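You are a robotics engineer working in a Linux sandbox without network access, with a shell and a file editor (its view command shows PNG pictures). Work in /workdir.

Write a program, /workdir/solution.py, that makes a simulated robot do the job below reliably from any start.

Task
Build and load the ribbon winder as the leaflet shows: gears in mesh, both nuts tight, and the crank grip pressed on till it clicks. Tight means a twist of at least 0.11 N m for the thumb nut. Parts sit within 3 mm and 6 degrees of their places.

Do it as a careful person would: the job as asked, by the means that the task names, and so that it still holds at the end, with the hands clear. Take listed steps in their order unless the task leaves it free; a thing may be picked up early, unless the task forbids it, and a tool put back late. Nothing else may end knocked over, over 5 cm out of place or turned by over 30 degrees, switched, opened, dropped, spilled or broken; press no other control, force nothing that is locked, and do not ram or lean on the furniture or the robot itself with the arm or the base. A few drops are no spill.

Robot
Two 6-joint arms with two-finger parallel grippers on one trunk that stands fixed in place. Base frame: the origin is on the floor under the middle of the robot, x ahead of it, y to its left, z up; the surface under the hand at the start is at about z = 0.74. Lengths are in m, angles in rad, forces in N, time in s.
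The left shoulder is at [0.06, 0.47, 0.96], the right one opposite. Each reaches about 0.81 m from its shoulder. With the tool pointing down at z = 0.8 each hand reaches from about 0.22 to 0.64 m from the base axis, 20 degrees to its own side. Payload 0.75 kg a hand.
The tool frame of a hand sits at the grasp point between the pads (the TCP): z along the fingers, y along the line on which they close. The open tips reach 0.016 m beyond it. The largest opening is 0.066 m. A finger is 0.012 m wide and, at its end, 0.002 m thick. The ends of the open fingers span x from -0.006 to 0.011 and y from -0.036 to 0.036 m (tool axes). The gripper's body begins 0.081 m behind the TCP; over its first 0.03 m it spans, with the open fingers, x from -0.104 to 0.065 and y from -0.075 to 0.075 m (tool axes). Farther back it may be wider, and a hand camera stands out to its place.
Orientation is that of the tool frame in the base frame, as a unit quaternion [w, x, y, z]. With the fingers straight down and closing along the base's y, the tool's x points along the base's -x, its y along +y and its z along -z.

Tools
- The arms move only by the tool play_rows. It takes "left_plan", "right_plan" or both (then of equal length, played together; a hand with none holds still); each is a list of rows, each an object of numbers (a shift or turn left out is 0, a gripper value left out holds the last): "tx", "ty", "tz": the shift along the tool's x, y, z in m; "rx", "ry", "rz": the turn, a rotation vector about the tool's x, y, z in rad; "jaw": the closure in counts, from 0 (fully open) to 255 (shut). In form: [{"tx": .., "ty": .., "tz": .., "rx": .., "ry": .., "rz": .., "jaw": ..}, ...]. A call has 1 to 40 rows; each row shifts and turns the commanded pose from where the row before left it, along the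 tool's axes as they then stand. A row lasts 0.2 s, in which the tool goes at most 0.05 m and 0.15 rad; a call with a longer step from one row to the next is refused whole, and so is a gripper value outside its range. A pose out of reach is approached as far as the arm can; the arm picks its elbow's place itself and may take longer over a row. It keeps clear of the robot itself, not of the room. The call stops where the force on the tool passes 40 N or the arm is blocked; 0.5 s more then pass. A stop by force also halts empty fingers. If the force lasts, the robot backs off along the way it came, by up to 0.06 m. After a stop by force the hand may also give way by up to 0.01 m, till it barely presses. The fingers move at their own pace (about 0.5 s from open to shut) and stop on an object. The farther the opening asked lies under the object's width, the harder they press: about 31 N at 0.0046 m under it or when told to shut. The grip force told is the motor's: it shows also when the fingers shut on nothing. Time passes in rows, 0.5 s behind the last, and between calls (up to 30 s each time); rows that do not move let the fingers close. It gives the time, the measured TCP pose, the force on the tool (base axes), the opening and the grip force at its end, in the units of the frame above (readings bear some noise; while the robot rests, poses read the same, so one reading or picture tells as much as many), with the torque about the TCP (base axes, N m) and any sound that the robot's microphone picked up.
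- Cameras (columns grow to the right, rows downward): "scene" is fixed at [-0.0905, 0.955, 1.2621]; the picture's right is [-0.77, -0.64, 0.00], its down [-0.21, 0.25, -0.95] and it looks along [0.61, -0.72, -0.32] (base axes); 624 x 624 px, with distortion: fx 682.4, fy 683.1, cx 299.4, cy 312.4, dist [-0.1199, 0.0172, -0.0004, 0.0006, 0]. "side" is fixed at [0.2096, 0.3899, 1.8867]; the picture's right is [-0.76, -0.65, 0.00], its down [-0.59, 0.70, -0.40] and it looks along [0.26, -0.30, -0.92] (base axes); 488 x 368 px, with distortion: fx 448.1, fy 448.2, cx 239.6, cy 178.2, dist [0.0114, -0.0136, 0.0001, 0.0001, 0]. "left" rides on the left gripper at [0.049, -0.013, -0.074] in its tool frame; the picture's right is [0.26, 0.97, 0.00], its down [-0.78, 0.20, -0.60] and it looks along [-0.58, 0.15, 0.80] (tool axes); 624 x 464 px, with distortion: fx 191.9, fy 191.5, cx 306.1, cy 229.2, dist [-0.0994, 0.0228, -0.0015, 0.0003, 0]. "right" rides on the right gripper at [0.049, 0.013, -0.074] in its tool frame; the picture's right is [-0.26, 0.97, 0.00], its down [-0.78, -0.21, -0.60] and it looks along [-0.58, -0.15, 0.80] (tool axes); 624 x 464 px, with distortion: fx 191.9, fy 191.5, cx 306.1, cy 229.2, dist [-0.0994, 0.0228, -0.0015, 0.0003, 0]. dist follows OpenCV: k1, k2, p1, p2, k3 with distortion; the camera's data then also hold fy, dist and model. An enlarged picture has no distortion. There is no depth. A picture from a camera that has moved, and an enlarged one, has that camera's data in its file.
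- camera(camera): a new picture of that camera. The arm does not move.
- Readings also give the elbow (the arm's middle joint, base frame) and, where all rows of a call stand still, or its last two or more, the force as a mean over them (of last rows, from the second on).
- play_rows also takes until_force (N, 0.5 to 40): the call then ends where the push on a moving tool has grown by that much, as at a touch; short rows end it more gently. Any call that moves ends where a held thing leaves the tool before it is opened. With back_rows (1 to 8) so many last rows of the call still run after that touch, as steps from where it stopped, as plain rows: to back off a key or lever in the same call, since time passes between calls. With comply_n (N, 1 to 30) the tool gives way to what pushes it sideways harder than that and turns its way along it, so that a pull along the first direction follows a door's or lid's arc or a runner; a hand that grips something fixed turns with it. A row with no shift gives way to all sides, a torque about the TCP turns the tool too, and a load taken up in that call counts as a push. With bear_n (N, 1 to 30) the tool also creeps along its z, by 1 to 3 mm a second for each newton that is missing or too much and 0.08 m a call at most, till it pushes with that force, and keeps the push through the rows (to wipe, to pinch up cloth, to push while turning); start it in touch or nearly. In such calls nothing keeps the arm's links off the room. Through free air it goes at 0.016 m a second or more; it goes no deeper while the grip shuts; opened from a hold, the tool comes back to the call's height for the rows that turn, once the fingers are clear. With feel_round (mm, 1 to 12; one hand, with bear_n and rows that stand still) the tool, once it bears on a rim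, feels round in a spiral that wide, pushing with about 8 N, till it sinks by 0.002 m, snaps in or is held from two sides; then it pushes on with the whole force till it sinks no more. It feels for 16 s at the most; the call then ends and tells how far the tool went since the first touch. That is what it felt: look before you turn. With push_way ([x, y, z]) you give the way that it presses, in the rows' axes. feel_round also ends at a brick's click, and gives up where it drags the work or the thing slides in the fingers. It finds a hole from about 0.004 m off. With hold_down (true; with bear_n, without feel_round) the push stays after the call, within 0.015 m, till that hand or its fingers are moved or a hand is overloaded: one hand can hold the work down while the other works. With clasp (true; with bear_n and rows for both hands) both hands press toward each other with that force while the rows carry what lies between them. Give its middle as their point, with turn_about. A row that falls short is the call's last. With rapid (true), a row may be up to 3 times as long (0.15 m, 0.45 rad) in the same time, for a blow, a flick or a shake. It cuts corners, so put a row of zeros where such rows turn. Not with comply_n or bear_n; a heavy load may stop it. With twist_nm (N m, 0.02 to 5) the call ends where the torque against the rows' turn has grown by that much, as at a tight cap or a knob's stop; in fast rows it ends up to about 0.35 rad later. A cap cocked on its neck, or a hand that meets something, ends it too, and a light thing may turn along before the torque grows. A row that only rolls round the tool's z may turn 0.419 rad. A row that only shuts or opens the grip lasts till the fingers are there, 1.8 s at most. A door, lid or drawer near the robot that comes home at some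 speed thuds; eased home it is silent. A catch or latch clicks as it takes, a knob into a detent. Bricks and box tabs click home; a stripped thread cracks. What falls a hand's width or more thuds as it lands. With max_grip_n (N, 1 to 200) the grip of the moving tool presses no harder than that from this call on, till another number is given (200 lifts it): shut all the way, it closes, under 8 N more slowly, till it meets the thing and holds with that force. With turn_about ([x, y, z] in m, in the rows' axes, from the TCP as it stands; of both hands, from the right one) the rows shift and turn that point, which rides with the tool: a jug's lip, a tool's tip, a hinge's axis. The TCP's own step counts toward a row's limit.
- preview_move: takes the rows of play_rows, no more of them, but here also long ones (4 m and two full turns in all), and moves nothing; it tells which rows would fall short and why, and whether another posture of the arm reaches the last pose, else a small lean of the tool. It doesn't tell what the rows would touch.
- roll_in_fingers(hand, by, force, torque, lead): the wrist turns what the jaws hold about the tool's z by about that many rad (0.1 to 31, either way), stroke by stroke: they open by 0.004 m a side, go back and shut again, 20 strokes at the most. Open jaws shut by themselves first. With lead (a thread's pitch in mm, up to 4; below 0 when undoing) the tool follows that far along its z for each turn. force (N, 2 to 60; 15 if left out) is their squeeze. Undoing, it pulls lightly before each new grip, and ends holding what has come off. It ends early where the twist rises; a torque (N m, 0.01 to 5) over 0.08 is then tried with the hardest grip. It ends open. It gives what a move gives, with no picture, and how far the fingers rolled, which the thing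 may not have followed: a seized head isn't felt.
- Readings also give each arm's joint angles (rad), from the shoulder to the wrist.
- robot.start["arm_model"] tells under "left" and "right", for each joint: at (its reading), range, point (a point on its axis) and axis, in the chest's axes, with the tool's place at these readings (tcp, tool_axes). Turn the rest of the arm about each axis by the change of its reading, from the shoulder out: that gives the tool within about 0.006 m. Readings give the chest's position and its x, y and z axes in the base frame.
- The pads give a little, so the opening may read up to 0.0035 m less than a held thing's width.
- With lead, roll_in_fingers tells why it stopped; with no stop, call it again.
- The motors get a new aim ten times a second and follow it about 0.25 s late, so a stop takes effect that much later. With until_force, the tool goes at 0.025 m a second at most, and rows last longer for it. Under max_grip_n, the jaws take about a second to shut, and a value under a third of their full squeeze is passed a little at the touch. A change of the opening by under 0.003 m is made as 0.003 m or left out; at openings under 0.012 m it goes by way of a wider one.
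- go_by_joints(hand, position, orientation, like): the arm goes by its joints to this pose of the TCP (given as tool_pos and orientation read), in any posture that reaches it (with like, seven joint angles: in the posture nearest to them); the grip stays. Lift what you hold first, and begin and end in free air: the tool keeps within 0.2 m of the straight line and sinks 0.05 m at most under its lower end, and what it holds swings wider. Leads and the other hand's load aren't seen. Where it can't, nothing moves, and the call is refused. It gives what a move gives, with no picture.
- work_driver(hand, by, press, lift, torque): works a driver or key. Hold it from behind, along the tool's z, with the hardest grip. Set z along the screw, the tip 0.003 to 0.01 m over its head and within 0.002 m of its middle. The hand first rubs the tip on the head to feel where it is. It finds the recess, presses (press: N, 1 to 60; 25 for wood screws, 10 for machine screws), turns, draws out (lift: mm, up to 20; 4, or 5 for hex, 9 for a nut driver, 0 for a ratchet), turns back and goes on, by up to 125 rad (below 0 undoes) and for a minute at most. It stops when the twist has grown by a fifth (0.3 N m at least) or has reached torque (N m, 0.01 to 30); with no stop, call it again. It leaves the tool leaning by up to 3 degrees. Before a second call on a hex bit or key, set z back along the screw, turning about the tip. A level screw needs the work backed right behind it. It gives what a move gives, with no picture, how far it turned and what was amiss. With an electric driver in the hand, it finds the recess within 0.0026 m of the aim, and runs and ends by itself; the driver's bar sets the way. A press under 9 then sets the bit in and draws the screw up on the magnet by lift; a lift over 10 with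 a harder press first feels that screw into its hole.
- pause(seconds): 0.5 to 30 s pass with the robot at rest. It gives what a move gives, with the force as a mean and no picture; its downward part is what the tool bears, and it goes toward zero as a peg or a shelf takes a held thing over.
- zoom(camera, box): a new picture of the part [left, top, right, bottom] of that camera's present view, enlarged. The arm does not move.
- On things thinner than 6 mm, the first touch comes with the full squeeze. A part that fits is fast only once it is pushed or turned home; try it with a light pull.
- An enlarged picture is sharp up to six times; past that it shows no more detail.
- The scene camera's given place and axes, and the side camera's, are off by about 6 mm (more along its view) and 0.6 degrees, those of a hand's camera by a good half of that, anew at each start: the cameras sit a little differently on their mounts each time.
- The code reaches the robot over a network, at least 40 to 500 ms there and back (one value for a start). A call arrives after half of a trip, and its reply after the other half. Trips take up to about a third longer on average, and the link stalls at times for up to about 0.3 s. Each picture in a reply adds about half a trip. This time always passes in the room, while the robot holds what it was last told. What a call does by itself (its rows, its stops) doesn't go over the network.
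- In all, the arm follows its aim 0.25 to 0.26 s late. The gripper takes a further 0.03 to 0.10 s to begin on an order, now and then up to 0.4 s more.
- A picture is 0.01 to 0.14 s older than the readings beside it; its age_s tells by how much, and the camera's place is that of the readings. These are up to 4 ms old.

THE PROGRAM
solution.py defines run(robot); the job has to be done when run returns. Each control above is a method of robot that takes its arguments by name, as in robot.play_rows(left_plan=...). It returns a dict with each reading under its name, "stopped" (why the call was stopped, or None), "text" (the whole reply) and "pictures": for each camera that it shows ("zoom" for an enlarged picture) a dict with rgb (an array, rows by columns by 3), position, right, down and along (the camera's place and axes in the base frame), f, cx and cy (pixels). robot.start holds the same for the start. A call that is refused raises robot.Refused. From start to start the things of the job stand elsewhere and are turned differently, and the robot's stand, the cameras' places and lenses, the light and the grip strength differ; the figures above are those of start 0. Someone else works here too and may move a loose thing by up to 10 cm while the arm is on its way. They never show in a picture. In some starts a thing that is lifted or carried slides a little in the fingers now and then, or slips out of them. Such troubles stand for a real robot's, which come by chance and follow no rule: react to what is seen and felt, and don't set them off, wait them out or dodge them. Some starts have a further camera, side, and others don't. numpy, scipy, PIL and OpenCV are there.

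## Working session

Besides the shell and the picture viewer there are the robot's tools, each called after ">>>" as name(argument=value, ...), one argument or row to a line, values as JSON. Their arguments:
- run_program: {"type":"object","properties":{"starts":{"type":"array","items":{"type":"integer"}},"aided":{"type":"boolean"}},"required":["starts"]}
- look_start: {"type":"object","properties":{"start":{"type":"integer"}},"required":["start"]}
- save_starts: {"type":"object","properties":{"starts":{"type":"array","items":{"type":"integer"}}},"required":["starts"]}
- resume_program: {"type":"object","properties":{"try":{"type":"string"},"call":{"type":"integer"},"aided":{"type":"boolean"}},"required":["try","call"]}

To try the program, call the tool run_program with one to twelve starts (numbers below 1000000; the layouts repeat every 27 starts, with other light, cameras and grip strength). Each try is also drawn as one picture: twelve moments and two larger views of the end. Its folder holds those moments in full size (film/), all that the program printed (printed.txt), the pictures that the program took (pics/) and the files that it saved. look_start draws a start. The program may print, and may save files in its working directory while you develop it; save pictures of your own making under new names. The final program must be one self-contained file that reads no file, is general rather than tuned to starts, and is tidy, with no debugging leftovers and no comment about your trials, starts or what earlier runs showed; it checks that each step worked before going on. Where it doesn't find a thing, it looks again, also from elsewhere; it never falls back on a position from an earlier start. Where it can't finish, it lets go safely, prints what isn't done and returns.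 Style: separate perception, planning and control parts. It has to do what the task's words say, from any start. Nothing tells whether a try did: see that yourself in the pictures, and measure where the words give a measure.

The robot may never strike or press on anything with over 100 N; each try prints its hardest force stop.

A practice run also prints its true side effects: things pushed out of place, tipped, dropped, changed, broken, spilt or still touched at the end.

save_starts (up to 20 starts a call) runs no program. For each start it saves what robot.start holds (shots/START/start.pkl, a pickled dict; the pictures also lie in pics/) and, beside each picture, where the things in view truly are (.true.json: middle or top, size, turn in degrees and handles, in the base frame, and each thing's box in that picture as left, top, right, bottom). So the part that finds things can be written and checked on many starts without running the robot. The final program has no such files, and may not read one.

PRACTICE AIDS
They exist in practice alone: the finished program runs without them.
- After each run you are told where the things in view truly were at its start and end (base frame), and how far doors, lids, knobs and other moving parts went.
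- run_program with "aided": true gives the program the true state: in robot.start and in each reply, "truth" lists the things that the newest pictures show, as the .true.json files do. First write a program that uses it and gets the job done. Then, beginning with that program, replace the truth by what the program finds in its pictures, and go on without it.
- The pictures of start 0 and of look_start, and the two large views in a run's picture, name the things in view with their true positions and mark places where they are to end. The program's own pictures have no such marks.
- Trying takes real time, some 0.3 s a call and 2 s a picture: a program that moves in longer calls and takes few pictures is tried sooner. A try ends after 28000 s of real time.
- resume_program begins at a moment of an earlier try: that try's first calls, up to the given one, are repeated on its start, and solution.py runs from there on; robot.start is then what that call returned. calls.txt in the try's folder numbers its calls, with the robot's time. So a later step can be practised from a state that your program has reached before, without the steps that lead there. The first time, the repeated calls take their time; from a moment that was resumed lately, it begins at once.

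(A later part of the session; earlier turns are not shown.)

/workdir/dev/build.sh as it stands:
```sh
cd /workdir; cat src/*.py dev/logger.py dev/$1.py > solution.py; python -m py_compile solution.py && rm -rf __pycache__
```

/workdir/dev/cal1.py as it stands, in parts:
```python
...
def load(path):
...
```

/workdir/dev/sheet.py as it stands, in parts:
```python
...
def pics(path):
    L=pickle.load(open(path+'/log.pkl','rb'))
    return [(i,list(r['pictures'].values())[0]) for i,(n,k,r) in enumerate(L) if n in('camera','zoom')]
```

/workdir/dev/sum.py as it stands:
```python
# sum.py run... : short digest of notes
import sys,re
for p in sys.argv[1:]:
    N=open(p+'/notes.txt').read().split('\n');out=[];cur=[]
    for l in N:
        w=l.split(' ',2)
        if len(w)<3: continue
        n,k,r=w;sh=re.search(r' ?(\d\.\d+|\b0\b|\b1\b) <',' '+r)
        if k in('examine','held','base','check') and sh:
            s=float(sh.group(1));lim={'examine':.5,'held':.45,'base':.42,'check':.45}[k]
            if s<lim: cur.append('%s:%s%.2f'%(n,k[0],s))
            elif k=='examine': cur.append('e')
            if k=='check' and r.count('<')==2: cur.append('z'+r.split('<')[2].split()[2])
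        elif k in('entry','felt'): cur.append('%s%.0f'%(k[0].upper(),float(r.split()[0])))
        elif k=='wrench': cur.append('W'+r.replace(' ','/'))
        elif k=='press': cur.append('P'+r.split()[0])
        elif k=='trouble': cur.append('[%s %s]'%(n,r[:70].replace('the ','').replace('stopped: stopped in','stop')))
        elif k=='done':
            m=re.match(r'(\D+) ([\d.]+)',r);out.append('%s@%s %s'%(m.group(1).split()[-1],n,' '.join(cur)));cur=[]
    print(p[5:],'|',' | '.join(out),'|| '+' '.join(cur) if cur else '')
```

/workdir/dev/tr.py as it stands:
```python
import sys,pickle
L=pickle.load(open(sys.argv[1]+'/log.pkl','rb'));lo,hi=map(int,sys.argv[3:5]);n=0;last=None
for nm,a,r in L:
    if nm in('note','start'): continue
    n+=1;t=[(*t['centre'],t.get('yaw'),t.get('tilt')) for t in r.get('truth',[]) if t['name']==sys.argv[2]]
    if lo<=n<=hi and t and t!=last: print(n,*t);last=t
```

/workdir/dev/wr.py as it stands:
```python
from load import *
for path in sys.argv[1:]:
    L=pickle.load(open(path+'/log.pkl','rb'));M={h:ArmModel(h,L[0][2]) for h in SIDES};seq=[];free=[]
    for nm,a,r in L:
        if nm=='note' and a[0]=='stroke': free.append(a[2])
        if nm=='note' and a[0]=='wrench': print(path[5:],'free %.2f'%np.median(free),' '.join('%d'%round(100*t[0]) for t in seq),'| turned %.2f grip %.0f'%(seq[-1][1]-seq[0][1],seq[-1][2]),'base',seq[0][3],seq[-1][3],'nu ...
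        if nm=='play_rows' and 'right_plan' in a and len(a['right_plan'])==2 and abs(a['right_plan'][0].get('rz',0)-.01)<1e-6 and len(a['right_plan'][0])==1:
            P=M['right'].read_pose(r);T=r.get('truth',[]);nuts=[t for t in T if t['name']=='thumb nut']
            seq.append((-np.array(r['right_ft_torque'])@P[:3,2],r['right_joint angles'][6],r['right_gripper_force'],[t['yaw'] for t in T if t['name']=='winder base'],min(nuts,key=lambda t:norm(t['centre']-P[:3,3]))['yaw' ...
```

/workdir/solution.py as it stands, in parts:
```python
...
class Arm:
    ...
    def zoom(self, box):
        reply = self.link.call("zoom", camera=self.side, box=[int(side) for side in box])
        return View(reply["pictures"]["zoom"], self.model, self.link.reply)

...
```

View /tmp/a.png

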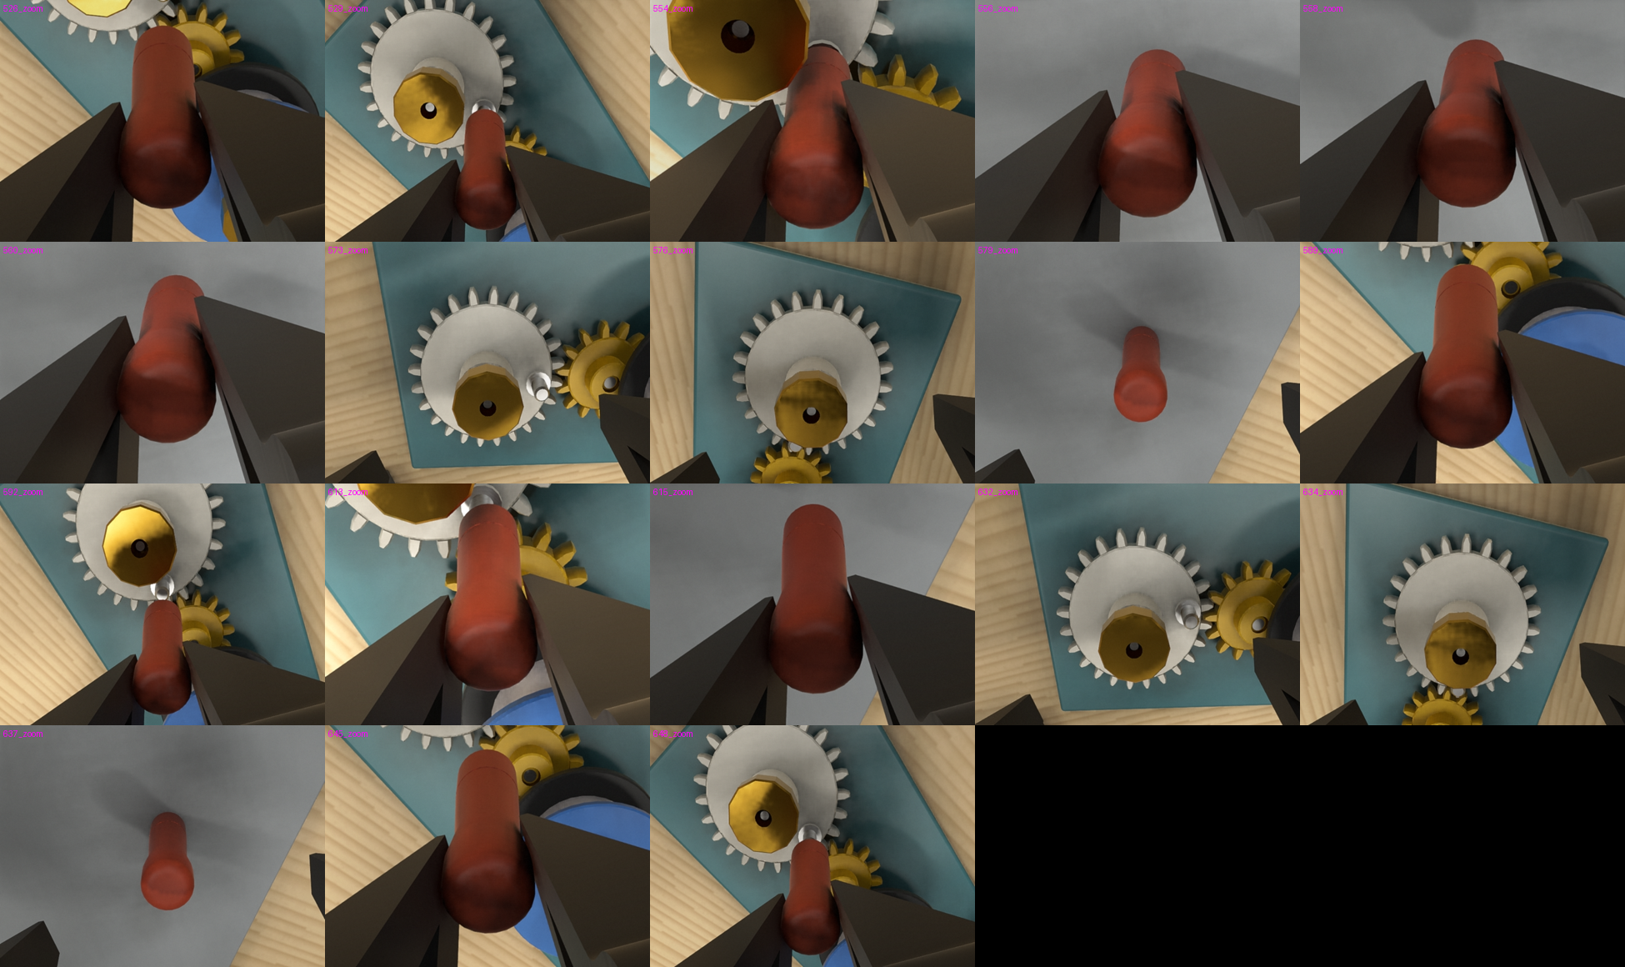

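```bash
cd /workdir; cat > dev/probe.py <<'E'
import numpy as np, pickle
from PIL import Image
def run(robot):
    r=robot.pause(seconds=.5);T={}
    print({k:r[k] for k in('right_tool_pos','right_orientation','right_finger_gap','right_wrist_force')})
    out=[]
    for cam in ('right','scene','side'):
        try: q=robot.camera(camera=cam)
        except robot.Refused: continue
        for t in q['truth']:
            if t['name'] in NAMES: T[t['name'],tuple(t['centre'])]=t
        ts=[t for t in q['truth'] if t['name']==NAMES[0]]
        if ts:
            b=ts[0].get('box') or ts[0].get('boxes');b=b[cam] if isinstance(b,dict) else b
            h,w=q['pictures'][cam]['rgb'].shape[:2]
            if b is None: print(ts[0]);continue
            cx,cy=(b[0]+b[2])/2,(b[1]+b[3])/2;s=max(w/10,(b[3]-b[1])*1.3)
            z=robot.zoom(camera=cam,box=[int(max(0,cx-s)),int(max(0,cy-s*h/w)),int(min(w,cx+s)),int(min(h,cy+s*h/w))])
            Image.fromarray(z['pictures']['zoom']['rgb']).save('z_%s.png'%cam)
    for t in T.values(): print({k:v for k,v in t.items() if k in('name','centre','yaw','tilt')})
NAMES=('crank grip','large gear','winder base')
E
cp dev/probe.py solution.py; cat runs/048_start26/pics/000_scene.true.json 2>/dev/null | head -c 600; python - <<'E'
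import pickle
L=pickle.load(open('/workdir/runs/049_start26/log.pkl','rb'))
print(next(l[2]['truth'][0] for l in L if l[0]=='zoom'))
E
```

```text
{'name': 'winder base', 'centre': [0.402, -0.066, 0.783], 'size': [0.225, 0.1, 0.085], 'yaw': -156.0, 'tilt': 0, 'foot_top_z': [0.74, 0.825]}
```

>>> resume_program(
  try="047_start25",
  call=488,
  aided=true,
)

```text
start 25: the program ran to its end; ended at 1040 s after 4 calls; force stops 0; side effects: winder grip is still touched; picture: runs/050_start25/film.png
truly, at the start (base frame, m): winder base middle [0.51, 0.006, 0.783], turned -97.0 degrees; large gear middle [0.592, -0.299, 0.766], turned 85.0 degrees; small gear middle [0.52, -0.293, 0.763], turned 1.0 degrees; geared spindle middle [0.585, 0.226, 0.785], turned 86.0 degrees; empty core middle [0.495, 0.24, 0.766], turned -90.0 degrees; top flange middle [0.62, 0.345, 0.76], turned -90.0 degrees; supply roll middle [0.543, 0.323, 0.766], turned -85.0 degrees; thumb nut middle [0.603, 0.097, 0.747], turned -86.0 degrees; thumb nut middle [0.496, -0.247, 0.76], turned 92.0 degrees; crank grip middle [0.459, -0.404, 0.757], turned -111.0 degrees; gear board middle [0.527, -0.279, 0.747], turned -88.0 degrees; spool board middle [0.555, 0.29, 0.747], turned -90.0 degrees
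truly, at the end (base frame, m): winder base middle [0.366, -0.033, 0.783], turned -102.0 degrees; large gear middle [0.35, -0.103, 0.765], turned 100.0 degrees; small gear middle [0.361, -0.056, 0.762], turned 40.0 degrees; geared spindle middle [0.368, -0.026, 0.784], turned 58.0 degrees; empty core middle [0.368, -0.026, 0.79], turned -122.0 degrees; top flange middle [0.368, -0.026, 0.809], turned -132.0 degrees; supply roll middle [0.543, 0.323, 0.766], turned -85.0 degrees; thumb nut middle [0.367, -0.026, 0.823], turned 69.0 degrees; thumb nut middle [0.35, -0.103, 0.784], turned -87.0 degrees; crank grip middle [0.345, -0.082, 0.799], turned -10.0 degrees; gear board middle [0.527, -0.279, 0.747], turned -88.0 degrees; spool board middle [0.555, 0.29, 0.747], turned -90.0 degrees
{'right_tool_pos': [0.3446, -0.0746, 0.8236], 'right_orientation': [0.003, -0.424, 0.905, 0.02], 'right_finger_gap': 0.0137, 'right_wrist_force': [-1.8, -3.4, 0.3]}
{'name': 'crank grip', 'centre': [0.345, -0.082, 0.799], 'size': [0.015, 0.015, 0.05], 'yaw': -10.0, 'tilt': 2, 'foot_top_z': [0.773, 0.824]}
{'name': 'crank grip', 'centre': [0.345, -0.082, 0.799], 'size': [0.015, 0.015, 0.05], 'yaw': -10.0, 'tilt': 2, 'foot_top_z': [0.773, 0.824]}
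{'name': 'crank grip', 'centre': [0.345, -0.082, 0.799], 'size': [0.015, 0.015, 0.05], 'yaw': -10.0, 'tilt': 2, 'foot_top_z': [0.773, 0.824]}
{'name': 'winder base', 'centre': [0.366, -0.033, 0.783], 'yaw': -102.0, 'tilt': 0}
{'name': 'large gear', 'centre': [0.35, -0.103, 0.765], 'yaw': 100.0, 'tilt': 2}
{'name': 'crank grip', 'centre': [0.345, -0.082, 0.799], 'yaw': -10.0, 'tilt': 2}
```

```bash
cd /workdir; for d in runs/03[89]_* runs/04[12569]_*; do awk -v d=$d '/take crank grip/{on=1} /done crank grip/{on=0} on&&/ offer /{o=$0; sub(/.*offer/,"",o); printf " |%s",o} on&&/ entry /{printf " E%.1f",$3} on&&/ felt /{printf " F%.1f",$3} on&&/ press [1-9]/{printf " P%s",$3} on&&/trouble/{printf " TROUBLE"} END{print "   " d}' $d/notes.txt; done
```

```text
 | [1.1 0.2 2.0] E-1.0 F-11.0 P5 P7 P9   runs/038_start10
 | [0.0 0.4 2.9] E-7.0 P5 P7 P9 P11 TROUBLE | [0.5 -0.3 2.9] E-7.5 P5 P7 P9   runs/038_start16
 | [0.0 -0.2 2.7] E-7.6 P5   runs/038_start2
 TROUBLE TROUBLE TROUBLE TROUBLE TROUBLE   runs/038_start4
 | [0.3 -1.8 3.9] E-6.9 P5 P7 P9   runs/038_start6
 | [0.3 -0.2 1.8] E0.2 F-10.9 P5 P7 P9 P11 TROUBLE | [-0.2 -0.3 3.6] E-8.0 P5   runs/038_start7
 | [0.5 1.4 2.1] E-7.2 P4 P7   runs/039_start11
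   runs/039_start12
 | [0.2 0.0 3.4] E-5.8 P4 P7   runs/039_start8
 | [-0.7 0.5 3.6] E-0.2 F-26.9 P4 P7 P9 P11 P13 TROUBLE | [-0.1 -0.5 2.6] E-7.3 P4 P7   runs/039_start9
 | [-0.4 -0.4 3.4] E-9.1 P4 P7   runs/041_start12
 | [-0.8 -0.3 4.0] E-6.8 P4 P7   runs/041_start13
 | [-0.5 -0.1 2.4] E-4.3 P4 P7   runs/041_start14
 | [-0.3 1.5 2.0] E-8.5 P4 P7   runs/041_start15
 | [0.3 -0.4 2.5] E-6.7 P4 P7   runs/042_start1
 | [0.6 0.8 2.1] E-6.0 P4 P7   runs/042_start17
 TROUBLE | [-0.1 0.2 3.3] E-2.9 F-12.9 P4 P7   runs/042_start18
 | [-0.2 -0.3 2.4] E-7.3 P4 P7   runs/042_start19
 | [-0.2 0.3 3.5] E-3.0 F-12.8 P4 P7   runs/045_start110
 | [0.2 -0.1 2.8] E-6.2 P4 P7   runs/045_start112
 | [-0.3 0.5 2.4] E-7.1 P4 P7   runs/045_start114
 | [0.3 -0.0 2.4] E-2.3 F-10.7 P4 P7 P9   runs/045_start115
 | [-0.0 -0.4 2.2] E-6.1 P4 P7   runs/045_start118
 | [-1.9 -0.3 2.1] E-8.0 P4 P7   runs/045_start120
 | [-2.2 0.5 5.5] E-7.2 P4 P7   runs/046_start121
 | [1.4 -0.3 2.6] E-6.1 P4 P7   runs/046_start123
 | [-0.2 -0.4 2.4] E-6.9 P4 P7   runs/046_start142
 | [1.4 0.6 2.3] E-7.5 P4 P7   runs/049_start26
```

>>> resume_program(
  try="047_start25",
  call=489,
  aided=true,
)

```text
start 25: the program ran to its end; ended at 1060 s after 4 calls; force stops 0; side effects: winder grip is still touched; picture: runs/051_start25/film.png
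truly, at the start (base frame, m): winder base middle [0.51, 0.006, 0.783], turned -97.0 degrees; large gear middle [0.592, -0.299, 0.766], turned 85.0 degrees; small gear middle [0.52, -0.293, 0.763], turned 1.0 degrees; geared spindle middle [0.585, 0.226, 0.785], turned 86.0 degrees; empty core middle [0.495, 0.24, 0.766], turned -90.0 degrees; top flange middle [0.62, 0.345, 0.76], turned -90.0 degrees; supply roll middle [0.543, 0.323, 0.766], turned -85.0 degrees; thumb nut middle [0.603, 0.097, 0.747], turned -86.0 degrees; thumb nut middle [0.496, -0.247, 0.76], turned 92.0 degrees; crank grip middle [0.459, -0.404, 0.757], turned -111.0 degrees; gear board middle [0.527, -0.279, 0.747], turned -88.0 degrees; spool board middle [0.555, 0.29, 0.747], turned -90.0 degrees
truly, at the end (base frame, m): winder base middle [0.366, -0.033, 0.783], turned -102.0 degrees; large gear middle [0.351, -0.103, 0.765], turned 90.0 degrees; small gear middle [0.361, -0.056, 0.762], turned 53.0 degrees; geared spindle middle [0.367, -0.026, 0.784], turned 47.0 degrees; empty core middle [0.367, -0.026, 0.79], turned -133.0 degrees; top flange middle [0.367, -0.026, 0.809], turned -142.0 degrees; supply roll middle [0.543, 0.323, 0.766], turned -85.0 degrees; thumb nut middle [0.367, -0.026, 0.823], turned 69.0 degrees; thumb nut middle [0.35, -0.103, 0.784], turned -87.0 degrees; crank grip middle [0.351, -0.084, 0.789], turned -10.0 degrees; gear board middle [0.527, -0.279, 0.747], turned -88.0 degrees; spool board middle [0.555, 0.29, 0.747], turned -90.0 degrees
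{'right_tool_pos': [0.3491, -0.0794, 0.814], 'right_orientation': [0.007, -0.424, 0.905, 0.027], 'right_finger_gap': 0.0133, 'right_wrist_force': [-4.1, -1.5, 4.1]}
{'name': 'crank grip', 'centre': [0.351, -0.084, 0.789], 'size': [0.015, 0.015, 0.05], 'yaw': -10.0, 'tilt': 7, 'foot_top_z': [0.764, 0.815]}
{'name': 'crank grip', 'centre': [0.351, -0.084, 0.789], 'size': [0.015, 0.015, 0.05], 'yaw': -10.0, 'tilt': 7, 'foot_top_z': [0.764, 0.815]}
{'name': 'crank grip', 'centre': [0.351, -0.084, 0.789], 'size': [0.015, 0.015, 0.05], 'yaw': -10.0, 'tilt': 7, 'foot_top_z': [0.764, 0.815]}
{'name': 'winder base', 'centre': [0.366, -0.033, 0.783], 'yaw': -102.0, 'tilt': 0}
{'name': 'large gear', 'centre': [0.351, -0.103, 0.765], 'yaw': 90.0, 'tilt': 0}
{'name': 'crank grip', 'centre': [0.351, -0.084, 0.789], 'yaw': -10.0, 'tilt': 7}
```

```bash
cd /workdir; cat > dev/pics.py <<'E'
# pics.py run first last : contact sheet of the program's own pictures, by picture number
import sys,glob
from PIL import Image,ImageDraw
fs=[f for f in sorted(glob.glob('runs/%s/pics/*.png'%sys.argv[1])) if int(sys.argv[2])<=int(f.split('/')[-1][:3])<=int(sys.argv[3]) and (len(sys.argv)>4 or 'zoom' in f)]
n=len(fs);c=3 if n<=6 else 4 if n<=12 else 5;w=1500//c;h=w*3//4
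W=Image.new('RGB',(w*c,h*((n+c-1)//c)))
for k,f in enumerate(fs):
    i=Image.open(f).convert('RGB').resize((w,h));ImageDraw.Draw(i).text((4,4),f.split('/')[-1],fill=(255,0,255));W.paste(i,(k%c*w,k//c*h))
W.save('/tmp/a.png');print(n)
E
python dev/pics.py 047_start22 255 400; ls runs/047_start24/pics | grep png | sed -n 20,60p | tr '\n' ' '
```

```text
16
062_zoom.png 078_left.png 108_right.png 112_zoom.png 123_zoom.png 124_right.png 127_zoom.png 138_zoom.png 142_zoom.png 157_zoom.png 158_right.png 161_zoom.png 180_zoom.png 184_right.png 187_zoom.png 199_zoom.png 200_right.png 203_zoom.png 221_zoom.png 226_zoom.png 242_zoom.png 243_left.png 245_zoom.png 261_zoom.png 264_zoom.png 274_zoom.png 275_left.png 277_zoom.png 292_zoom.png 295_zoom.png 310_zoom.png 311_left.png 313_zoom.png 333_zoom.png 338_zoom.png 349_zoom.png 350_right.png 353_zoom.png 367_zoom.png 377_zoom.png 382_zoom.png 
```

View /tmp/a.png

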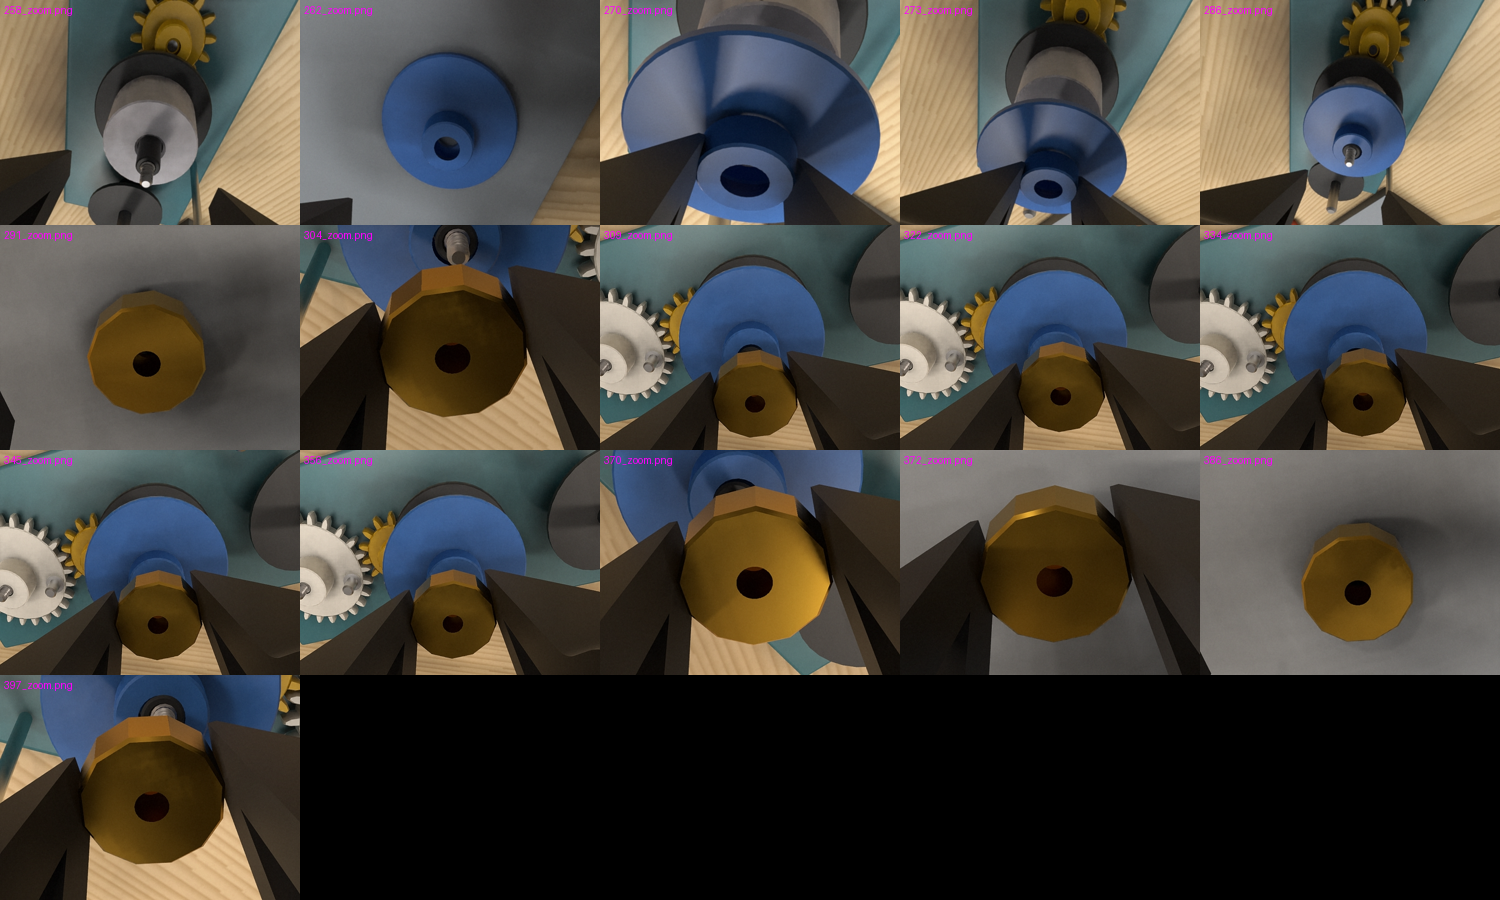

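```bash
cd /workdir; sh dev/build.sh full; df -h /workdir | tail -1; du -sh runs
```

```text
/dev/vda        252G  9.9G   72G  13% /
7.9G	runs
```

>>> run_program(
  starts=[53,52,49,31,29,43,47,37],
  aided=true,
)

```text
start 53: the program ran to its end; ended at 1595 s after 741 calls; force stops 0; side effects: none; picture: runs/052_start53/film.png
truly, at the start (base frame, m): winder base middle [0.566, 0.048, 0.783], turned -159.0 degrees; large gear middle [0.605, -0.185, 0.766], turned -84.0 degrees; small gear middle [0.573, -0.273, 0.763], turned 136.0 degrees; geared spindle middle [0.619, 0.233, 0.785], turned -89.0 degrees; empty core middle [0.493, 0.246, 0.766], turned -97.0 degrees; top flange middle [0.618, 0.338, 0.76], turned -89.0 degrees; supply roll middle [0.523, 0.325, 0.766], turned 171.0 degrees; thumb nut middle [0.586, -0.404, 0.747], turned -92.0 degrees; thumb nut middle [0.514, -0.21, 0.76], turned -57.0 degrees; crank grip middle [0.699, -0.218, 0.747], turned 32.0 degrees; spool board middle [0.554, 0.282, 0.747], turned -89.0 degrees; gear board middle [0.55, -0.237, 0.747], turned -84.0 degrees
truly, at the end (base frame, m): winder base middle [0.408, -0.06, 0.783], turned -157.0 degrees; large gear middle [0.342, -0.089, 0.765], turned -106.0 degrees; small gear middle [0.386, -0.069, 0.762], turned 172.0 degrees; geared spindle middle [0.414, -0.057, 0.784], turned -117.0 degrees; empty core middle [0.414, -0.058, 0.79], turned -116.0 degrees; top flange middle [0.414, -0.057, 0.809], turned -140.0 degrees; supply roll middle [0.523, 0.325, 0.766], turned 171.0 degrees; thumb nut middle [0.414, -0.058, 0.823], turned 106.0 degrees; thumb nut middle [0.342, -0.089, 0.784], turned 129.0 degrees; crank grip middle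 [0.683, -0.208, 0.747], turned -175.0 degrees; hair clip box middle [0.31, -0.655, 0.756], turned -90.0 degrees; shipping label middle [0.415, -0.7, 0.815], turned -90.0 degrees; satin petal box middle [0.21, -0.655, 0.755], turned -91.0 degrees; label feeder middle [0.441, -0.7, 0.777], turned -90.0 degrees; spool board middle [0.554, 0.282, 0.747], turned -89.0 degrees; gear board middle [0.548, -0.236, 0.747], turned -83.0 degrees
crank grip, attempt 1: the crank grip was missed
crank grip, attempt 2: the crank grip was missed
crank grip, attempt 3: the crank grip is nowhere to be seen
crank grip, attempt 4: the crank grip is nowhere to be seen
crank grip, attempt 5: the crank grip is nowhere to be seen
crank grip, attempt 6: the crank grip is nowhere to be seen
crank grip, attempt 7: the crank grip is nowhere to be seen
crank grip, attempt 8: the crank grip is nowhere to be seen
Stopped: the crank grip could not be fitted.
Not done: crank grip, supply roll.

start 52: the program ran to its end; ended at 1250 s after 558 calls; force stops 0; side effects: none; picture: runs/052_start52/film.png
truly, at the start (base frame, m): winder base middle [0.51, 0.006, 0.783], turned -97.0 degrees; large gear middle [0.592, -0.299, 0.766], turned 85.0 degrees; small gear middle [0.52, -0.293, 0.763], turned 1.0 degrees; geared spindle middle [0.585, 0.226, 0.785], turned 86.0 degrees; empty core middle [0.495, 0.24, 0.766], turned -90.0 degrees; top flange middle [0.62, 0.345, 0.76], turned -90.0 degrees; supply roll middle [0.543, 0.323, 0.766], turned -85.0 degrees; thumb nut middle [0.603, 0.097, 0.747], turned -86.0 degrees; thumb nut middle [0.496, -0.247, 0.76], turned 92.0 degrees; crank grip middle [0.459, -0.404, 0.757], turned -111.0 degrees; gear board middle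 [0.527, -0.279, 0.747], turned -88.0 degrees; spool board middle [0.555, 0.29, 0.747], turned -90.0 degrees
truly, at the end (base frame, m): winder base middle [0.375, -0.028, 0.783], turned -99.0 degrees; large gear middle [0.364, -0.1, 0.765], turned 93.0 degrees; small gear middle [0.371, -0.052, 0.762], turned 40.0 degrees; geared spindle middle [0.376, -0.022, 0.784], turned 23.0 degrees; empty core middle [0.377, -0.021, 0.79], turned -133.0 degrees; top flange middle [0.376, -0.022, 0.809], turned -143.0 degrees; supply roll middle [0.388, 0.048, 0.79], turned -172.0 degrees; thumb nut middle [0.376, -0.022, 0.823], turned 23.0 degrees; thumb nut middle [0.364, -0.1, 0.784], turned -88.0 degrees; crank grip middle [0.363, -0.078, 0.788], turned -21.0 degrees; hair clip box middle [0.31, -0.655, 0.756], turned -90.0 degrees; shipping label middle [0.415, -0.7, 0.815], turned -90.0 degrees; satin petal box middle [0.21, -0.655, 0.755], turned -91.0 degrees; label feeder middle [0.441, -0.7, 0.777], turned -90.0 degrees; gear board middle [0.527, -0.279, 0.747], turned -88.0 degrees; spool board middle [0.555, 0.29, 0.747], turned -90.0 degrees
The winder is built and loaded.

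start 49: the program ran to its end; ended at 1063 s after 552 calls; force stops 0; side effects: none; picture: runs/052_start49/film.png
truly, at the start (base frame, m): winder base middle [0.541, 0.018, 0.783], turned 95.0 degrees; large gear middle [0.615, -0.205, 0.766], turned -90.0 degrees; small gear middle [0.543, -0.227, 0.763], turned 97.0 degrees; geared spindle middle [0.609, 0.23, 0.785], turned -95.0 degrees; empty core middle [0.538, 0.231, 0.766], turned -22.0 degrees; top flange middle [0.579, 0.343, 0.76], turned 87.0 degrees; supply roll middle [0.494, 0.345, 0.766], turned -95.0 degrees; thumb nut middle [0.583, -0.138, 0.76], turned 103.0 degrees; thumb nut middle [0.596, -0.309, 0.76], turned -175.0 degrees; crank grip middle [0.392, -0.302, 0.747], turned -127.0 degrees; shipping label middle [0.415, -0.7, 0.815], turned -90.0 degrees; label feeder middle [0.441, -0.7, 0.777], turned -90.0 degrees; hair clip box middle [0.31, -0.655, 0.756], turned -90.0 degrees; satin petal box middle [0.21, -0.655, 0.755], turned -91.0 degrees; brown carton left wall middle [0.32, -0.89, 0.748], turned to 2.0 degrees (shut 90.0, open 0.0); brown carton left top flap middle [0.405, -0.89, 0.748], turned to 0.0 degrees (shut 90.0, open 0.0)
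truly, at the end (base frame, m): winder base middle [0.329, -0.069, 0.783], turned 71.0 degrees; large gear middle [0.352, 0.0, 0.765], turned -104.0 degrees; small gear middle [0.336, -0.046, 0.762], turned 139.0 degrees; geared spindle middle [0.326, -0.075, 0.784], turned -126.0 degrees; empty core middle [0.326, -0.075, 0.79], turned -59.0 degrees; top flange middle [0.326, -0.075, 0.809], turned 35.0 degrees; supply roll middle [0.303, -0.142, 0.79], turned 96.0 degrees; thumb nut middle [0.352, -0.001, 0.784], turned -42.0 degrees; thumb nut middle [0.326, -0.075, 0.823], turned 28.0 degrees; crank grip middle [0.347, -0.021, 0.788], turned -115.0 degrees; hair clip box middle [0.31, -0.655, 0.756], turned -90.0 degrees; shipping label middle [0.415, -0.7, 0.815], turned -90.0 degrees; satin petal box middle [0.21, -0.655, 0.755], turned -91.0 degrees; label feeder middle [0.441, -0.7, 0.777], turned -90.0 degrees; spool board middle [0.549, 0.285, 0.747], turned -95.0 degrees; gear board middle [0.555, -0.25, 0.747], turned -90.0 degrees
truly, parts that move: brown carton left wall turns from 90 (shut) to 0 (open) degrees: 2 at the start, 2 to 2 on the way, 2 at the end; brown carton left top flap turns from 90 (shut) to 0 (open) degrees: 0 at the start, 0 to 0 on the way, 0 at the end
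The winder is built and loaded.

start 31: the program ran to its end; ended at 1075 s after 567 calls; force stops 0; side effects: none; picture: runs/052_start31/film.png
truly, at the start (base frame, m): winder base middle [0.527, 0.068, 0.783], turned 170.0 degrees; large gear middle [0.611, -0.187, 0.766], turned -90.0 degrees; small gear middle [0.556, -0.274, 0.763], turned 94.0 degrees; geared spindle middle [0.568, 0.232, 0.785], turned 149.0 degrees; empty core middle [0.495, 0.24, 0.766], turned -90.0 degrees; top flange middle [0.62, 0.345, 0.76], turned -90.0 degrees; supply roll middle [0.54, 0.338, 0.766], turned 12.0 degrees; thumb nut middle [0.554, -0.12, 0.76], turned -55.0 degrees; thumb nut middle [0.492, -0.192, 0.76], turned 151.0 degrees; crank grip middle [0.637, -0.075, 0.747], turned 152.0 degrees; spool board middle [0.555, 0.29, 0.747], turned -90.0 degrees; gear board middle [0.551, -0.232, 0.747], turned -90.0 degrees
truly, at the end (base frame, m): winder base middle [0.388, -0.043, 0.783], turned -176.0 degrees; large gear middle [0.317, -0.047, 0.765], turned -71.0 degrees; small gear middle [0.365, -0.044, 0.762], turned 104.0 degrees; geared spindle middle [0.395, -0.042, 0.784], turned 118.0 degrees; empty core middle [0.395, -0.042, 0.79], turned -176.0 degrees; top flange middle [0.395, -0.042, 0.809], turned -133.0 degrees; supply roll middle [0.467, -0.038, 0.79], turned 17.0 degrees; thumb nut middle [0.317, -0.047, 0.784], turned 128.0 degrees; thumb nut middle [0.395, -0.042, 0.823], turned -36.0 degrees; crank grip middle [0.324, -0.068, 0.788], turned -29.0 degrees; hair clip box middle [0.31, -0.655, 0.756], turned -90.0 degrees; shipping label middle [0.415, -0.7, 0.815], turned -90.0 degrees; satin petal box middle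 [0.21, -0.655, 0.755], turned -91.0 degrees; label feeder middle [0.441, -0.7, 0.777], turned -90.0 degrees; spool board middle [0.555, 0.29, 0.747], turned -90.0 degrees; gear board middle [0.551, -0.231, 0.747], turned -90.0 degrees
The winder is built and loaded.

start 29: the program ran to its end; ended at 1353 s after 629 calls; force stops 0; side effects: none; picture: runs/052_start29/film.png
truly, at the start (base frame, m): winder base middle [0.622, 0.029, 0.783], turned -21.0 degrees; large gear middle [0.665, -0.246, 0.766], turned 9.0 degrees; small gear middle [0.551, -0.308, 0.763], turned 156.0 degrees; geared spindle middle [0.67, 0.24, 0.785], turned -90.0 degrees; empty core middle [0.58, 0.264, 0.766], turned -107.0 degrees; top flange middle [0.626, 0.34, 0.76], turned -21.0 degrees; supply roll middle [0.545, 0.345, 0.766], turned -90.0 degrees; thumb nut middle [0.537, -0.41, 0.747], turned 39.0 degrees; thumb nut middle [0.571, -0.249, 0.76], turned -61.0 degrees; crank grip middle [0.689, -0.101, 0.754], turned 97.0 degrees; shipping label middle [0.465, -0.7, 0.815], turned -90.0 degrees; hair clip box middle [0.36, -0.655, 0.756], turned -90.0 degrees; satin petal box middle [0.26, -0.655, 0.755], turned -91.0 degrees; label feeder middle [0.491, -0.7, 0.777], turned -90.0 degrees; brown carton left wall middle [0.37, -0.89, 0.748], turned to 2.0 degrees (shut 90.0, open 0.0); brown carton left bottom flap middle [0.285, -0.89, 0.748], turned to 0.0 degrees (shut 90.0, open 0.0)
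truly, at the end (base frame, m): winder base middle [0.378, -0.064, 0.783], turned -2.0 degrees; large gear middle [0.45, -0.066, 0.765], turned 26.0 degrees; small gear middle [0.402, -0.065, 0.762], turned 159.0 degrees; geared spindle middle [0.372, -0.063, 0.784], turned -127.0 degrees; empty core middle [0.371, -0.063, 0.79], turned -152.0 degrees; top flange middle [0.372, -0.063, 0.809], turned -69.0 degrees; supply roll middle [0.3, -0.06, 0.79], turned -117.0 degrees; thumb nut middle [0.45, -0.066, 0.784], turned -134.0 degrees; thumb nut middle [0.372, -0.064, 0.823], turned 121.0 degrees; crank grip middle [0.469, -0.057, 0.788], turned 39.0 degrees; hair clip box middle [0.36, -0.655, 0.756], turned -90.0 degrees; satin petal box middle [0.26, -0.655, 0.755], turned -91.0 degrees; shipping label middle [0.465, -0.7, 0.815], turned -90.0 degrees; label feeder middle [0.491, -0.7, 0.777], turned -90.0 degrees; spool board middle [0.605, 0.29, 0.747], turned -90.0 degrees; gear board middle [0.604, -0.242, 0.747], turned -85.0 degrees
truly, parts that move: brown carton left wall turns from 90 (shut) to 0 (open) degrees: 2 at the start, 2 to 2 on the way, 2 at the end; brown carton left bottom flap turns from 90 (shut) to 0 (open) degrees: 0 at the start, 0 to 0 on the way, 0 at the end
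large gear, attempt 1: the left arm stopped: stopped in row 1 (left hand): the held thing left the tool; the commanded pose is now the measured one
small gear, attempt 1: the small gear does not sit in its place
The winder is built and loaded.

start 43: the program ran to its end; ended at 1238 s after 666 calls; force stops 0; side effects: none; picture: runs/052_start43/film.png
truly, at the start (base frame, m): winder base middle [0.522, -0.001, 0.783], turned -85.0 degrees; large gear middle [0.595, -0.213, 0.766], turned -91.0 degrees; small gear middle [0.525, -0.306, 0.763], turned 153.0 degrees; geared spindle middle [0.586, 0.23, 0.785], turned 176.0 degrees; empty core middle [0.495, 0.24, 0.766], turned -90.0 degrees; top flange middle [0.609, 0.355, 0.76], turned 103.0 degrees; supply roll middle [0.495, 0.345, 0.766], turned -90.0 degrees; thumb nut middle [0.446, -0.203, 0.76], turned -133.0 degrees; thumb nut middle [0.585, -0.303, 0.76], turned -6.0 degrees; crank grip middle [0.676, -0.114, 0.747], turned 165.0 degrees; gear board middle [0.535, -0.258, 0.747], turned -91.0 degrees
truly, at the end (base frame, m): winder base middle [0.361, -0.03, 0.783], turned -94.0 degrees; large gear middle [0.355, -0.102, 0.765], turned -83.0 degrees; small gear middle [0.359, -0.054, 0.762], turned -169.0 degrees; geared spindle middle [0.361, -0.023, 0.784], turned 158.0 degrees; empty core middle [0.362, -0.023, 0.79], turned -111.0 degrees; top flange middle [0.361, -0.023, 0.809], turned 70.0 degrees; supply roll middle [0.367, 0.048, 0.79], turned -173.0 degrees; thumb nut middle [0.361, -0.024, 0.823], turned 36.0 degrees; thumb nut middle [0.355, -0.102, 0.784], turned -171.0 degrees; crank grip middle [0.358, -0.123, 0.788], turned -87.0 degrees; hair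 clip box middle [0.31, -0.655, 0.756], turned -90.0 degrees; shipping label middle [0.415, -0.7, 0.815], turned -90.0 degrees; satin petal box middle [0.21, -0.655, 0.755], turned -91.0 degrees; label feeder middle [0.441, -0.7, 0.777], turned -90.0 degrees; gear board middle [0.535, -0.26, 0.747], turned -90.0 degrees; spool board middle [0.555, 0.29, 0.747], turned -90.0 degrees
crank grip, attempt 1: the crank grip does not click
The winder is built and loaded.

start 47: the program ran to its end; ended at 979 s after 500 calls; force stops 0; side effects: none; picture: runs/052_start47/film.png
truly, at the start (base frame, m): winder base middle [0.572, 0.018, 0.783], turned -109.0 degrees; large gear middle [0.589, -0.194, 0.766], turned 83.0 degrees; small gear middle [0.523, -0.293, 0.763], turned -169.0 degrees; geared spindle middle [0.609, 0.228, 0.785], turned -33.0 degrees; empty core middle [0.495, 0.24, 0.766], turned -90.0 degrees; top flange middle [0.62, 0.345, 0.76], turned -90.0 degrees; supply roll middle [0.516, 0.314, 0.766], turned -9.0 degrees; thumb nut middle [0.425, -0.389, 0.747], turned -58.0 degrees; thumb nut middle [0.582, -0.276, 0.76], turned 123.0 degrees; crank grip middle [0.731, -0.321, 0.747], turned -43.0 degrees; gear board middle [0.557, -0.239, 0.747], turned -89.0 degrees
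truly, at the end (base frame, m): winder base middle [0.359, -0.026, 0.783], turned -125.0 degrees; large gear middle [0.317, -0.085, 0.765], turned 103.0 degrees; small gear middle [0.345, -0.045, 0.762], turned -130.0 degrees; geared spindle middle [0.363, -0.02, 0.784], turned -52.0 degrees; empty core middle [0.363, -0.02, 0.79], turned -94.0 degrees; top flange middle [0.364, -0.021, 0.809], turned -136.0 degrees; supply roll middle [0.404, 0.037, 0.79], turned -99.0 degrees; thumb nut middle [0.317, -0.085, 0.784], turned 134.0 degrees; thumb nut middle [0.363, -0.02, 0.823], turned 140.0 degrees; crank grip middle [0.312, -0.064, 0.788], turned -72.0 degrees; hair clip box middle [0.31, -0.655, 0.756], turned -90.0 degrees; shipping label middle [0.415, -0.7, 0.815], turned -90.0 degrees; satin petal box middle [0.21, -0.655, 0.755], turned -91.0 degrees; label feeder middle [0.441, -0.7, 0.777], turned -90.0 degrees; spool board middle [0.555, 0.29, 0.747], turned -90.0 degrees; gear board middle [0.557, -0.239, 0.747], turned -89.0 degrees
The winder is built and loaded.

start 37: the program ran to its end; ended at 1061 s after 571 calls; force stops 0; side effects: none; picture: runs/052_start37/film.png
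truly, at the start (base frame, m): winder base middle [0.546, 0.013, 0.783], turned 108.0 degrees; large gear middle [0.582, -0.212, 0.766], turned 95.0 degrees; small gear middle [0.62, -0.31, 0.763], turned -90.0 degrees; geared spindle middle [0.612, 0.234, 0.785], turned -98.0 degrees; empty core middle [0.532, 0.24, 0.766], turned 65.0 degrees; top flange middle [0.591, 0.341, 0.76], turned 50.0 degrees; supply roll middle [0.502, 0.354, 0.766], turned -98.0 degrees; thumb nut middle [0.466, -0.375, 0.75], turned -133.0 degrees; thumb nut middle [0.53, -0.287, 0.76], turned 176.0 degrees; crank grip middle [0.702, -0.385, 0.747], turned 121.0 degrees; shipping label middle [0.415, -0.7, 0.815], turned -90.0 degrees; hair clip box middle [0.31, -0.655, 0.756], turned -90.0 degrees; label feeder middle [0.441, -0.7, 0.777], turned -90.0 degrees; satin petal box middle [0.21, -0.655, 0.755], turned -91.0 degrees; brown carton left wall middle [0.32, -0.89, 0.748], turned to 2.0 degrees (shut 90.0, open 0.0); brown carton left top flap middle [0.405, -0.89, 0.748], turned to 0.0 degrees (shut 90.0, open 0.0)
truly, at the end (base frame, m): winder base middle [0.297, -0.047, 0.783], turned 101.0 degrees; large gear middle [0.284, 0.023, 0.765], turned 120.0 degrees; small gear middle [0.293, -0.024, 0.762], turned -6.0 degrees; geared spindle middle [0.298, -0.054, 0.784], turned -144.0 degrees; empty core middle [0.299, -0.053, 0.79], turned 24.0 degrees; top flange middle [0.299, -0.054, 0.809], turned -3.0 degrees; supply roll middle [0.313, -0.123, 0.79], turned -130.0 degrees; thumb nut middle [0.283, 0.024, 0.784], turned 2.0 degrees; thumb nut middle [0.299, -0.053, 0.823], turned 11.0 degrees; crank grip middle [0.273, 0.042, 0.788], turned -19.0 degrees; hair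 clip box middle [0.31, -0.655, 0.756], turned -90.0 degrees; shipping label middle [0.415, -0.7, 0.815], turned -90.0 degrees; satin petal box middle [0.21, -0.655, 0.755], turned -91.0 degrees; label feeder middle [0.441, -0.7, 0.777], turned -90.0 degrees; spool board middle [0.555, 0.292, 0.747], turned -98.0 degrees; gear board middle [0.555, -0.25, 0.747], turned -90.0 degrees
truly, parts that move: brown carton left wall turns from 90 (shut) to 0 (open) degrees: 2 at the start, 2 to 2 on the way, 2 at the end; brown carton left top flap turns from 90 (shut) to 0 (open) degrees: 0 at the start, 0 to 0 on the way, 0 at the end
The winder is built and loaded.
```

```bash
cd /workdir; awk '/done crank nut/{on=1} on' runs/052_start53/notes.txt | head -30 | cut -c1-170; python dev/tr.py runs/052_start53 'crank grip' 400 560 | head; python dev/sum.py runs/052_* | sed 's/\( e\)\+/ e/g' | cut -c1-420; python dev/wr.py runs/052_* | awk '{print $1, $(NF-12),$(NF-11),$(NF-10),$(NF-9)}' | tr '\n' ';'
```

```text
453 done crank nut 880.9 (0.414, -0.058, 0.823, 106.0, 0) (0.342, -0.089, 0.784, 129.0, 0)
453 state crank_nut
456 base 0.64 <407.7 -60.0 739.7 y-157 l0.2> (-0.1 0.2 -0.1|-0.7 -0.2 0.3)
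458 base 0.63 <408.0 -60.2 739.9 y-157 l0.3> (-0.1 -0.2 0.1|0.4 -0.2 0.2)
458 check large gear <341.3 -88.4 752.9 y-107 l0.3>
461 examine crank grip 0.77 <693.0 -200.8 741.6 y31 l89.1>
470 take crank grip (-0.3 0.2 -0.0|-0.6 -1.3 -5.0) 0.0499 0.0659 <704.1 -223.2 756.3 y-164 l145.2>
473 gap 0
473 trouble the crank grip was missed
477 base 0.7 <408.2 -60.5 740.5 y-157 l0.5>
480 base 0.59 <407.3 -60.0 739.7 y-157 l0.3> (0.2 0.1 0.1|-0.9 0.6 -0.9)
482 base 0.66 <408.3 -59.8 740.2 y-157 l0.4> (-0.1 -0.1 0.1|1.0 0.1 0.5)
482 check large gear <341.6 -88.0 753.3 y-107 l0.4>
485 examine crank grip 0.48 <688.9 -184.3 739.4 y-169 l89.4>
492 take crank grip (-0.6 0.5 -0.1|-1.0 -3.5 -3.8) 0.0499 0.0659 <694.4 -208.5 754.8 y-167 l150.2>
496 gap 0
496 trouble the crank grip was missed
500 base 0.68 <408.2 -60.8 740.5 y-157 l0.5>
503 base 0.6 <407.3 -59.8 739.7 y-157 l0.3> (0.3 -0.0 0.1|-0.9 1.0 -0.9)
505 base 0.65 <408.2 -60.5 739.8 y-157 l0.3> (-0.1 -0.0 0.1|0.9 -0.6 0.1)
505 check large gear <341.4 -88.5 752.8 y-105 l0.3>
508 examine crank grip 0.42 <640.5 -204.3 769.9 y88 l37.0>
511 examine crank grip 0.11 <669.7 -225.3 770.1 y-164 l120.3>
540 trouble the crank grip is nowhere to be seen
543 base 0.71 <408.0 -59.9 740.2 y-157 l0.4>
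546 base 0.63 <407.7 -60.8 740.4 y-157 l0.6> (-0.2 -0.4 0.1|-0.4 -0.9 0.2)
546 check crank grip 0 <335.5 -110.3 762.3 y-157 l0.9> <-0.2 0.5 -1.3 y-0 l0.4>
549 base 0.62 <407.3 -60.1 739.3 y-157 l0.3> (0.2 0.2 -0.1|-0.3 0.7 -1.1)
551 base 0.66 <407.9 -60.3 739.7 y-157 l0.4> (-0.0 0.1 0.3|0.6 -0.2 0.3)
551 check large gear <341.3 -88.4 752.9 y-107 l0.4>
400 (0.699, -0.218, 0.747, 32.0, 89)
473 (0.687, -0.207, 0.747, -177.0, 89)
496 (0.683, -0.208, 0.747, -174.0, 89)
498 (0.683, -0.208, 0.747, -175.0, 89)
052_start29 | gear@123 [55 left arm stop row 1 (left hand): held thing lef] e E-6 z-0.4 | gear@186 e E-6 z4.2 [155 small gear does not sit in its place] E-8 z0.7 | spindle@241 190:e0.23 e E-2 F-27 z0.2 | core@274 e E-5 z-0.7 | flange@306 e E-4 z0.1 | nut@392 e P3 E-6 e W0.2171/7 z-2.0 | nut@482 e P3 E-6 e W0.2167/7 z-1.3 | grip@593 e E-7 P4 P0 P7 P0 | roll@626 e E-7 z-1.0 
052_start31 | gear@105 60:e0.26 e E-2 F-31 z-0.8 | gear@134 e E-7 z-0.9 | spindle@175 e E-6 z0.3 | core@209 e E-5 z-0.3 | flange@240 e E-7 z-0.7 | nut@323 e P3 E-6 e W0.2271/5 z-2.0 | nut@428 e P3 E-6 e W0.2137/6 z-0.7 | grip@535 e E-7 P4 P0 P7 P0 | roll@564 e E-9 564:c0.41 z2.3 
052_start37 | gear@87 e E-8 z-0.4 | gear@114 e E-4 z-0.5 | spindle@155 e E-5 z0.2 | core@190 e E-7 z-0.2 | flange@222 e E-6 z0.6 | nut@314 e P3 E-6 e W0.2167/11 z-1.6 | nut@444 e P3 E-6 e W0.1768/21 e W0.2134/3 z-0.0 | grip@537 e E-8 P4 P0 P7 P0 | roll@568 e E-6 568:c0.42 z-2.4 
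052_start43 | gear@96 59:e0.02 e E-6 z-0.2 | gear@125 e E-6 z0.2 | spindle@159 e E-7 z1.1 | core@188 e E-10 z0.3 | flange@218 e E-8 z-0.2 | nut@337 e P3 E-6 e W0.2004/21 e W0.2199/6 z-0.6 | nut@429 e P3 E-6 e W0.2101/5 z-1.5 | grip@630 e E-9 P4 P0 P7 P0 P9 P0 P11 P0 P13 P0 [524 crank grip does not click] 528:h0.44 e E-2 F-12 P4 P0 P7 P0 | roll@663 e E-3 F-10 z-1.2 
052_start47 | gear@84 e E-7 z1.7 | gear@115 e E-7 z-0.2 | spindle@157 e E-7 z0.6 | core@190 e E-7 z-0.7 | flange@220 e E-8 z0.6 | nut@315 e P3 E-1 P3 E-1 e W0.2138/15 z-1.4 | nut@402 e P3 E-5 e W0.2134/6 z-1.0 | grip@468 e E-9 P4 P0 P7 P0 | roll@497 e E-6 z-0.8 
052_start49 | gear@99 e E-8 z-0.5 | gear@126 e E-7 z-1.1 | spindle@167 e E-6 z-0.1 | core@200 e E-7 z-0.8 | flange@230 e E-7 z-1.7 | nut@323 e P3 E-6 e W0.2237/12 z-1.6 | nut@442 e P3 E-6 e W0.2164/15 z-0.1 | grip@513 e E-6 P4 P0 P7 P0 | roll@549 e E-6 z-0.6 
052_start52 | gear@84 e E-9 z0.5 | gear@111 e E-1 F-7 z-1.1 | spindle@169 115:e0.02 e E-8 z0.9 | core@203 e 185:h0.41 188:h0.41 E-7 z-0.7 | flange@235 e E-7 z-0.3 | nut@348 e P3 E-6 e W0.2136/14 z-1.5 | nut@439 e P3 E-6 e W0.2234/11 z-1.1 | grip@524 447:e0.48 459:h0.42 461:h0.42 e E-2 F-13 P4 P0 P7 P0 | roll@555 e E-5 z-0.7 
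052_start53 | gear@87 e E-6 z0.1 | gear@121 e E-8 z1.1 | spindle@168 e E-6 z0.1 | core@196 e E-5 196:c0.42 z0.8 | flange@231 e E-6 z-1.4 | nut@320 e P3 E-7 e W0.2141/13 z-1.2 | nut@453 e P3 E-7 e W0.1999/21 e W0.2135/20 z-0.9 || e [473 crank grip was missed] 485:e0.48 [496 crank grip was missed] 508:e0.42 511:e0.11 [540 crank grip is nowhere to be seen] 546:c0.00 z-1.3 [580 crank grip is nowhere to be seen] 586:c0.00
052_start29 20 22 | turned;052_start29 21 24 | turned;052_start31 25 24 | turned;052_start31 21 23 | turned;052_start37 20 21 | turned;052_start37 19 17 | turned;052_start37 23 21 | turned;052_start43 12 14 | turned;052_start43 22 24 | turned;052_start43 22 22 | turned;052_start47 23 23 | turned;052_start47 22 19 | turned;052_start49 23 22 | turned;052_start49 21 23 | turned;052_start52 18 22 | turned;052_start52 20 26 | turned;052_start53 22 25 | turned;052_start53 23 20 | turned;052_start53 20 24 | turned;
```

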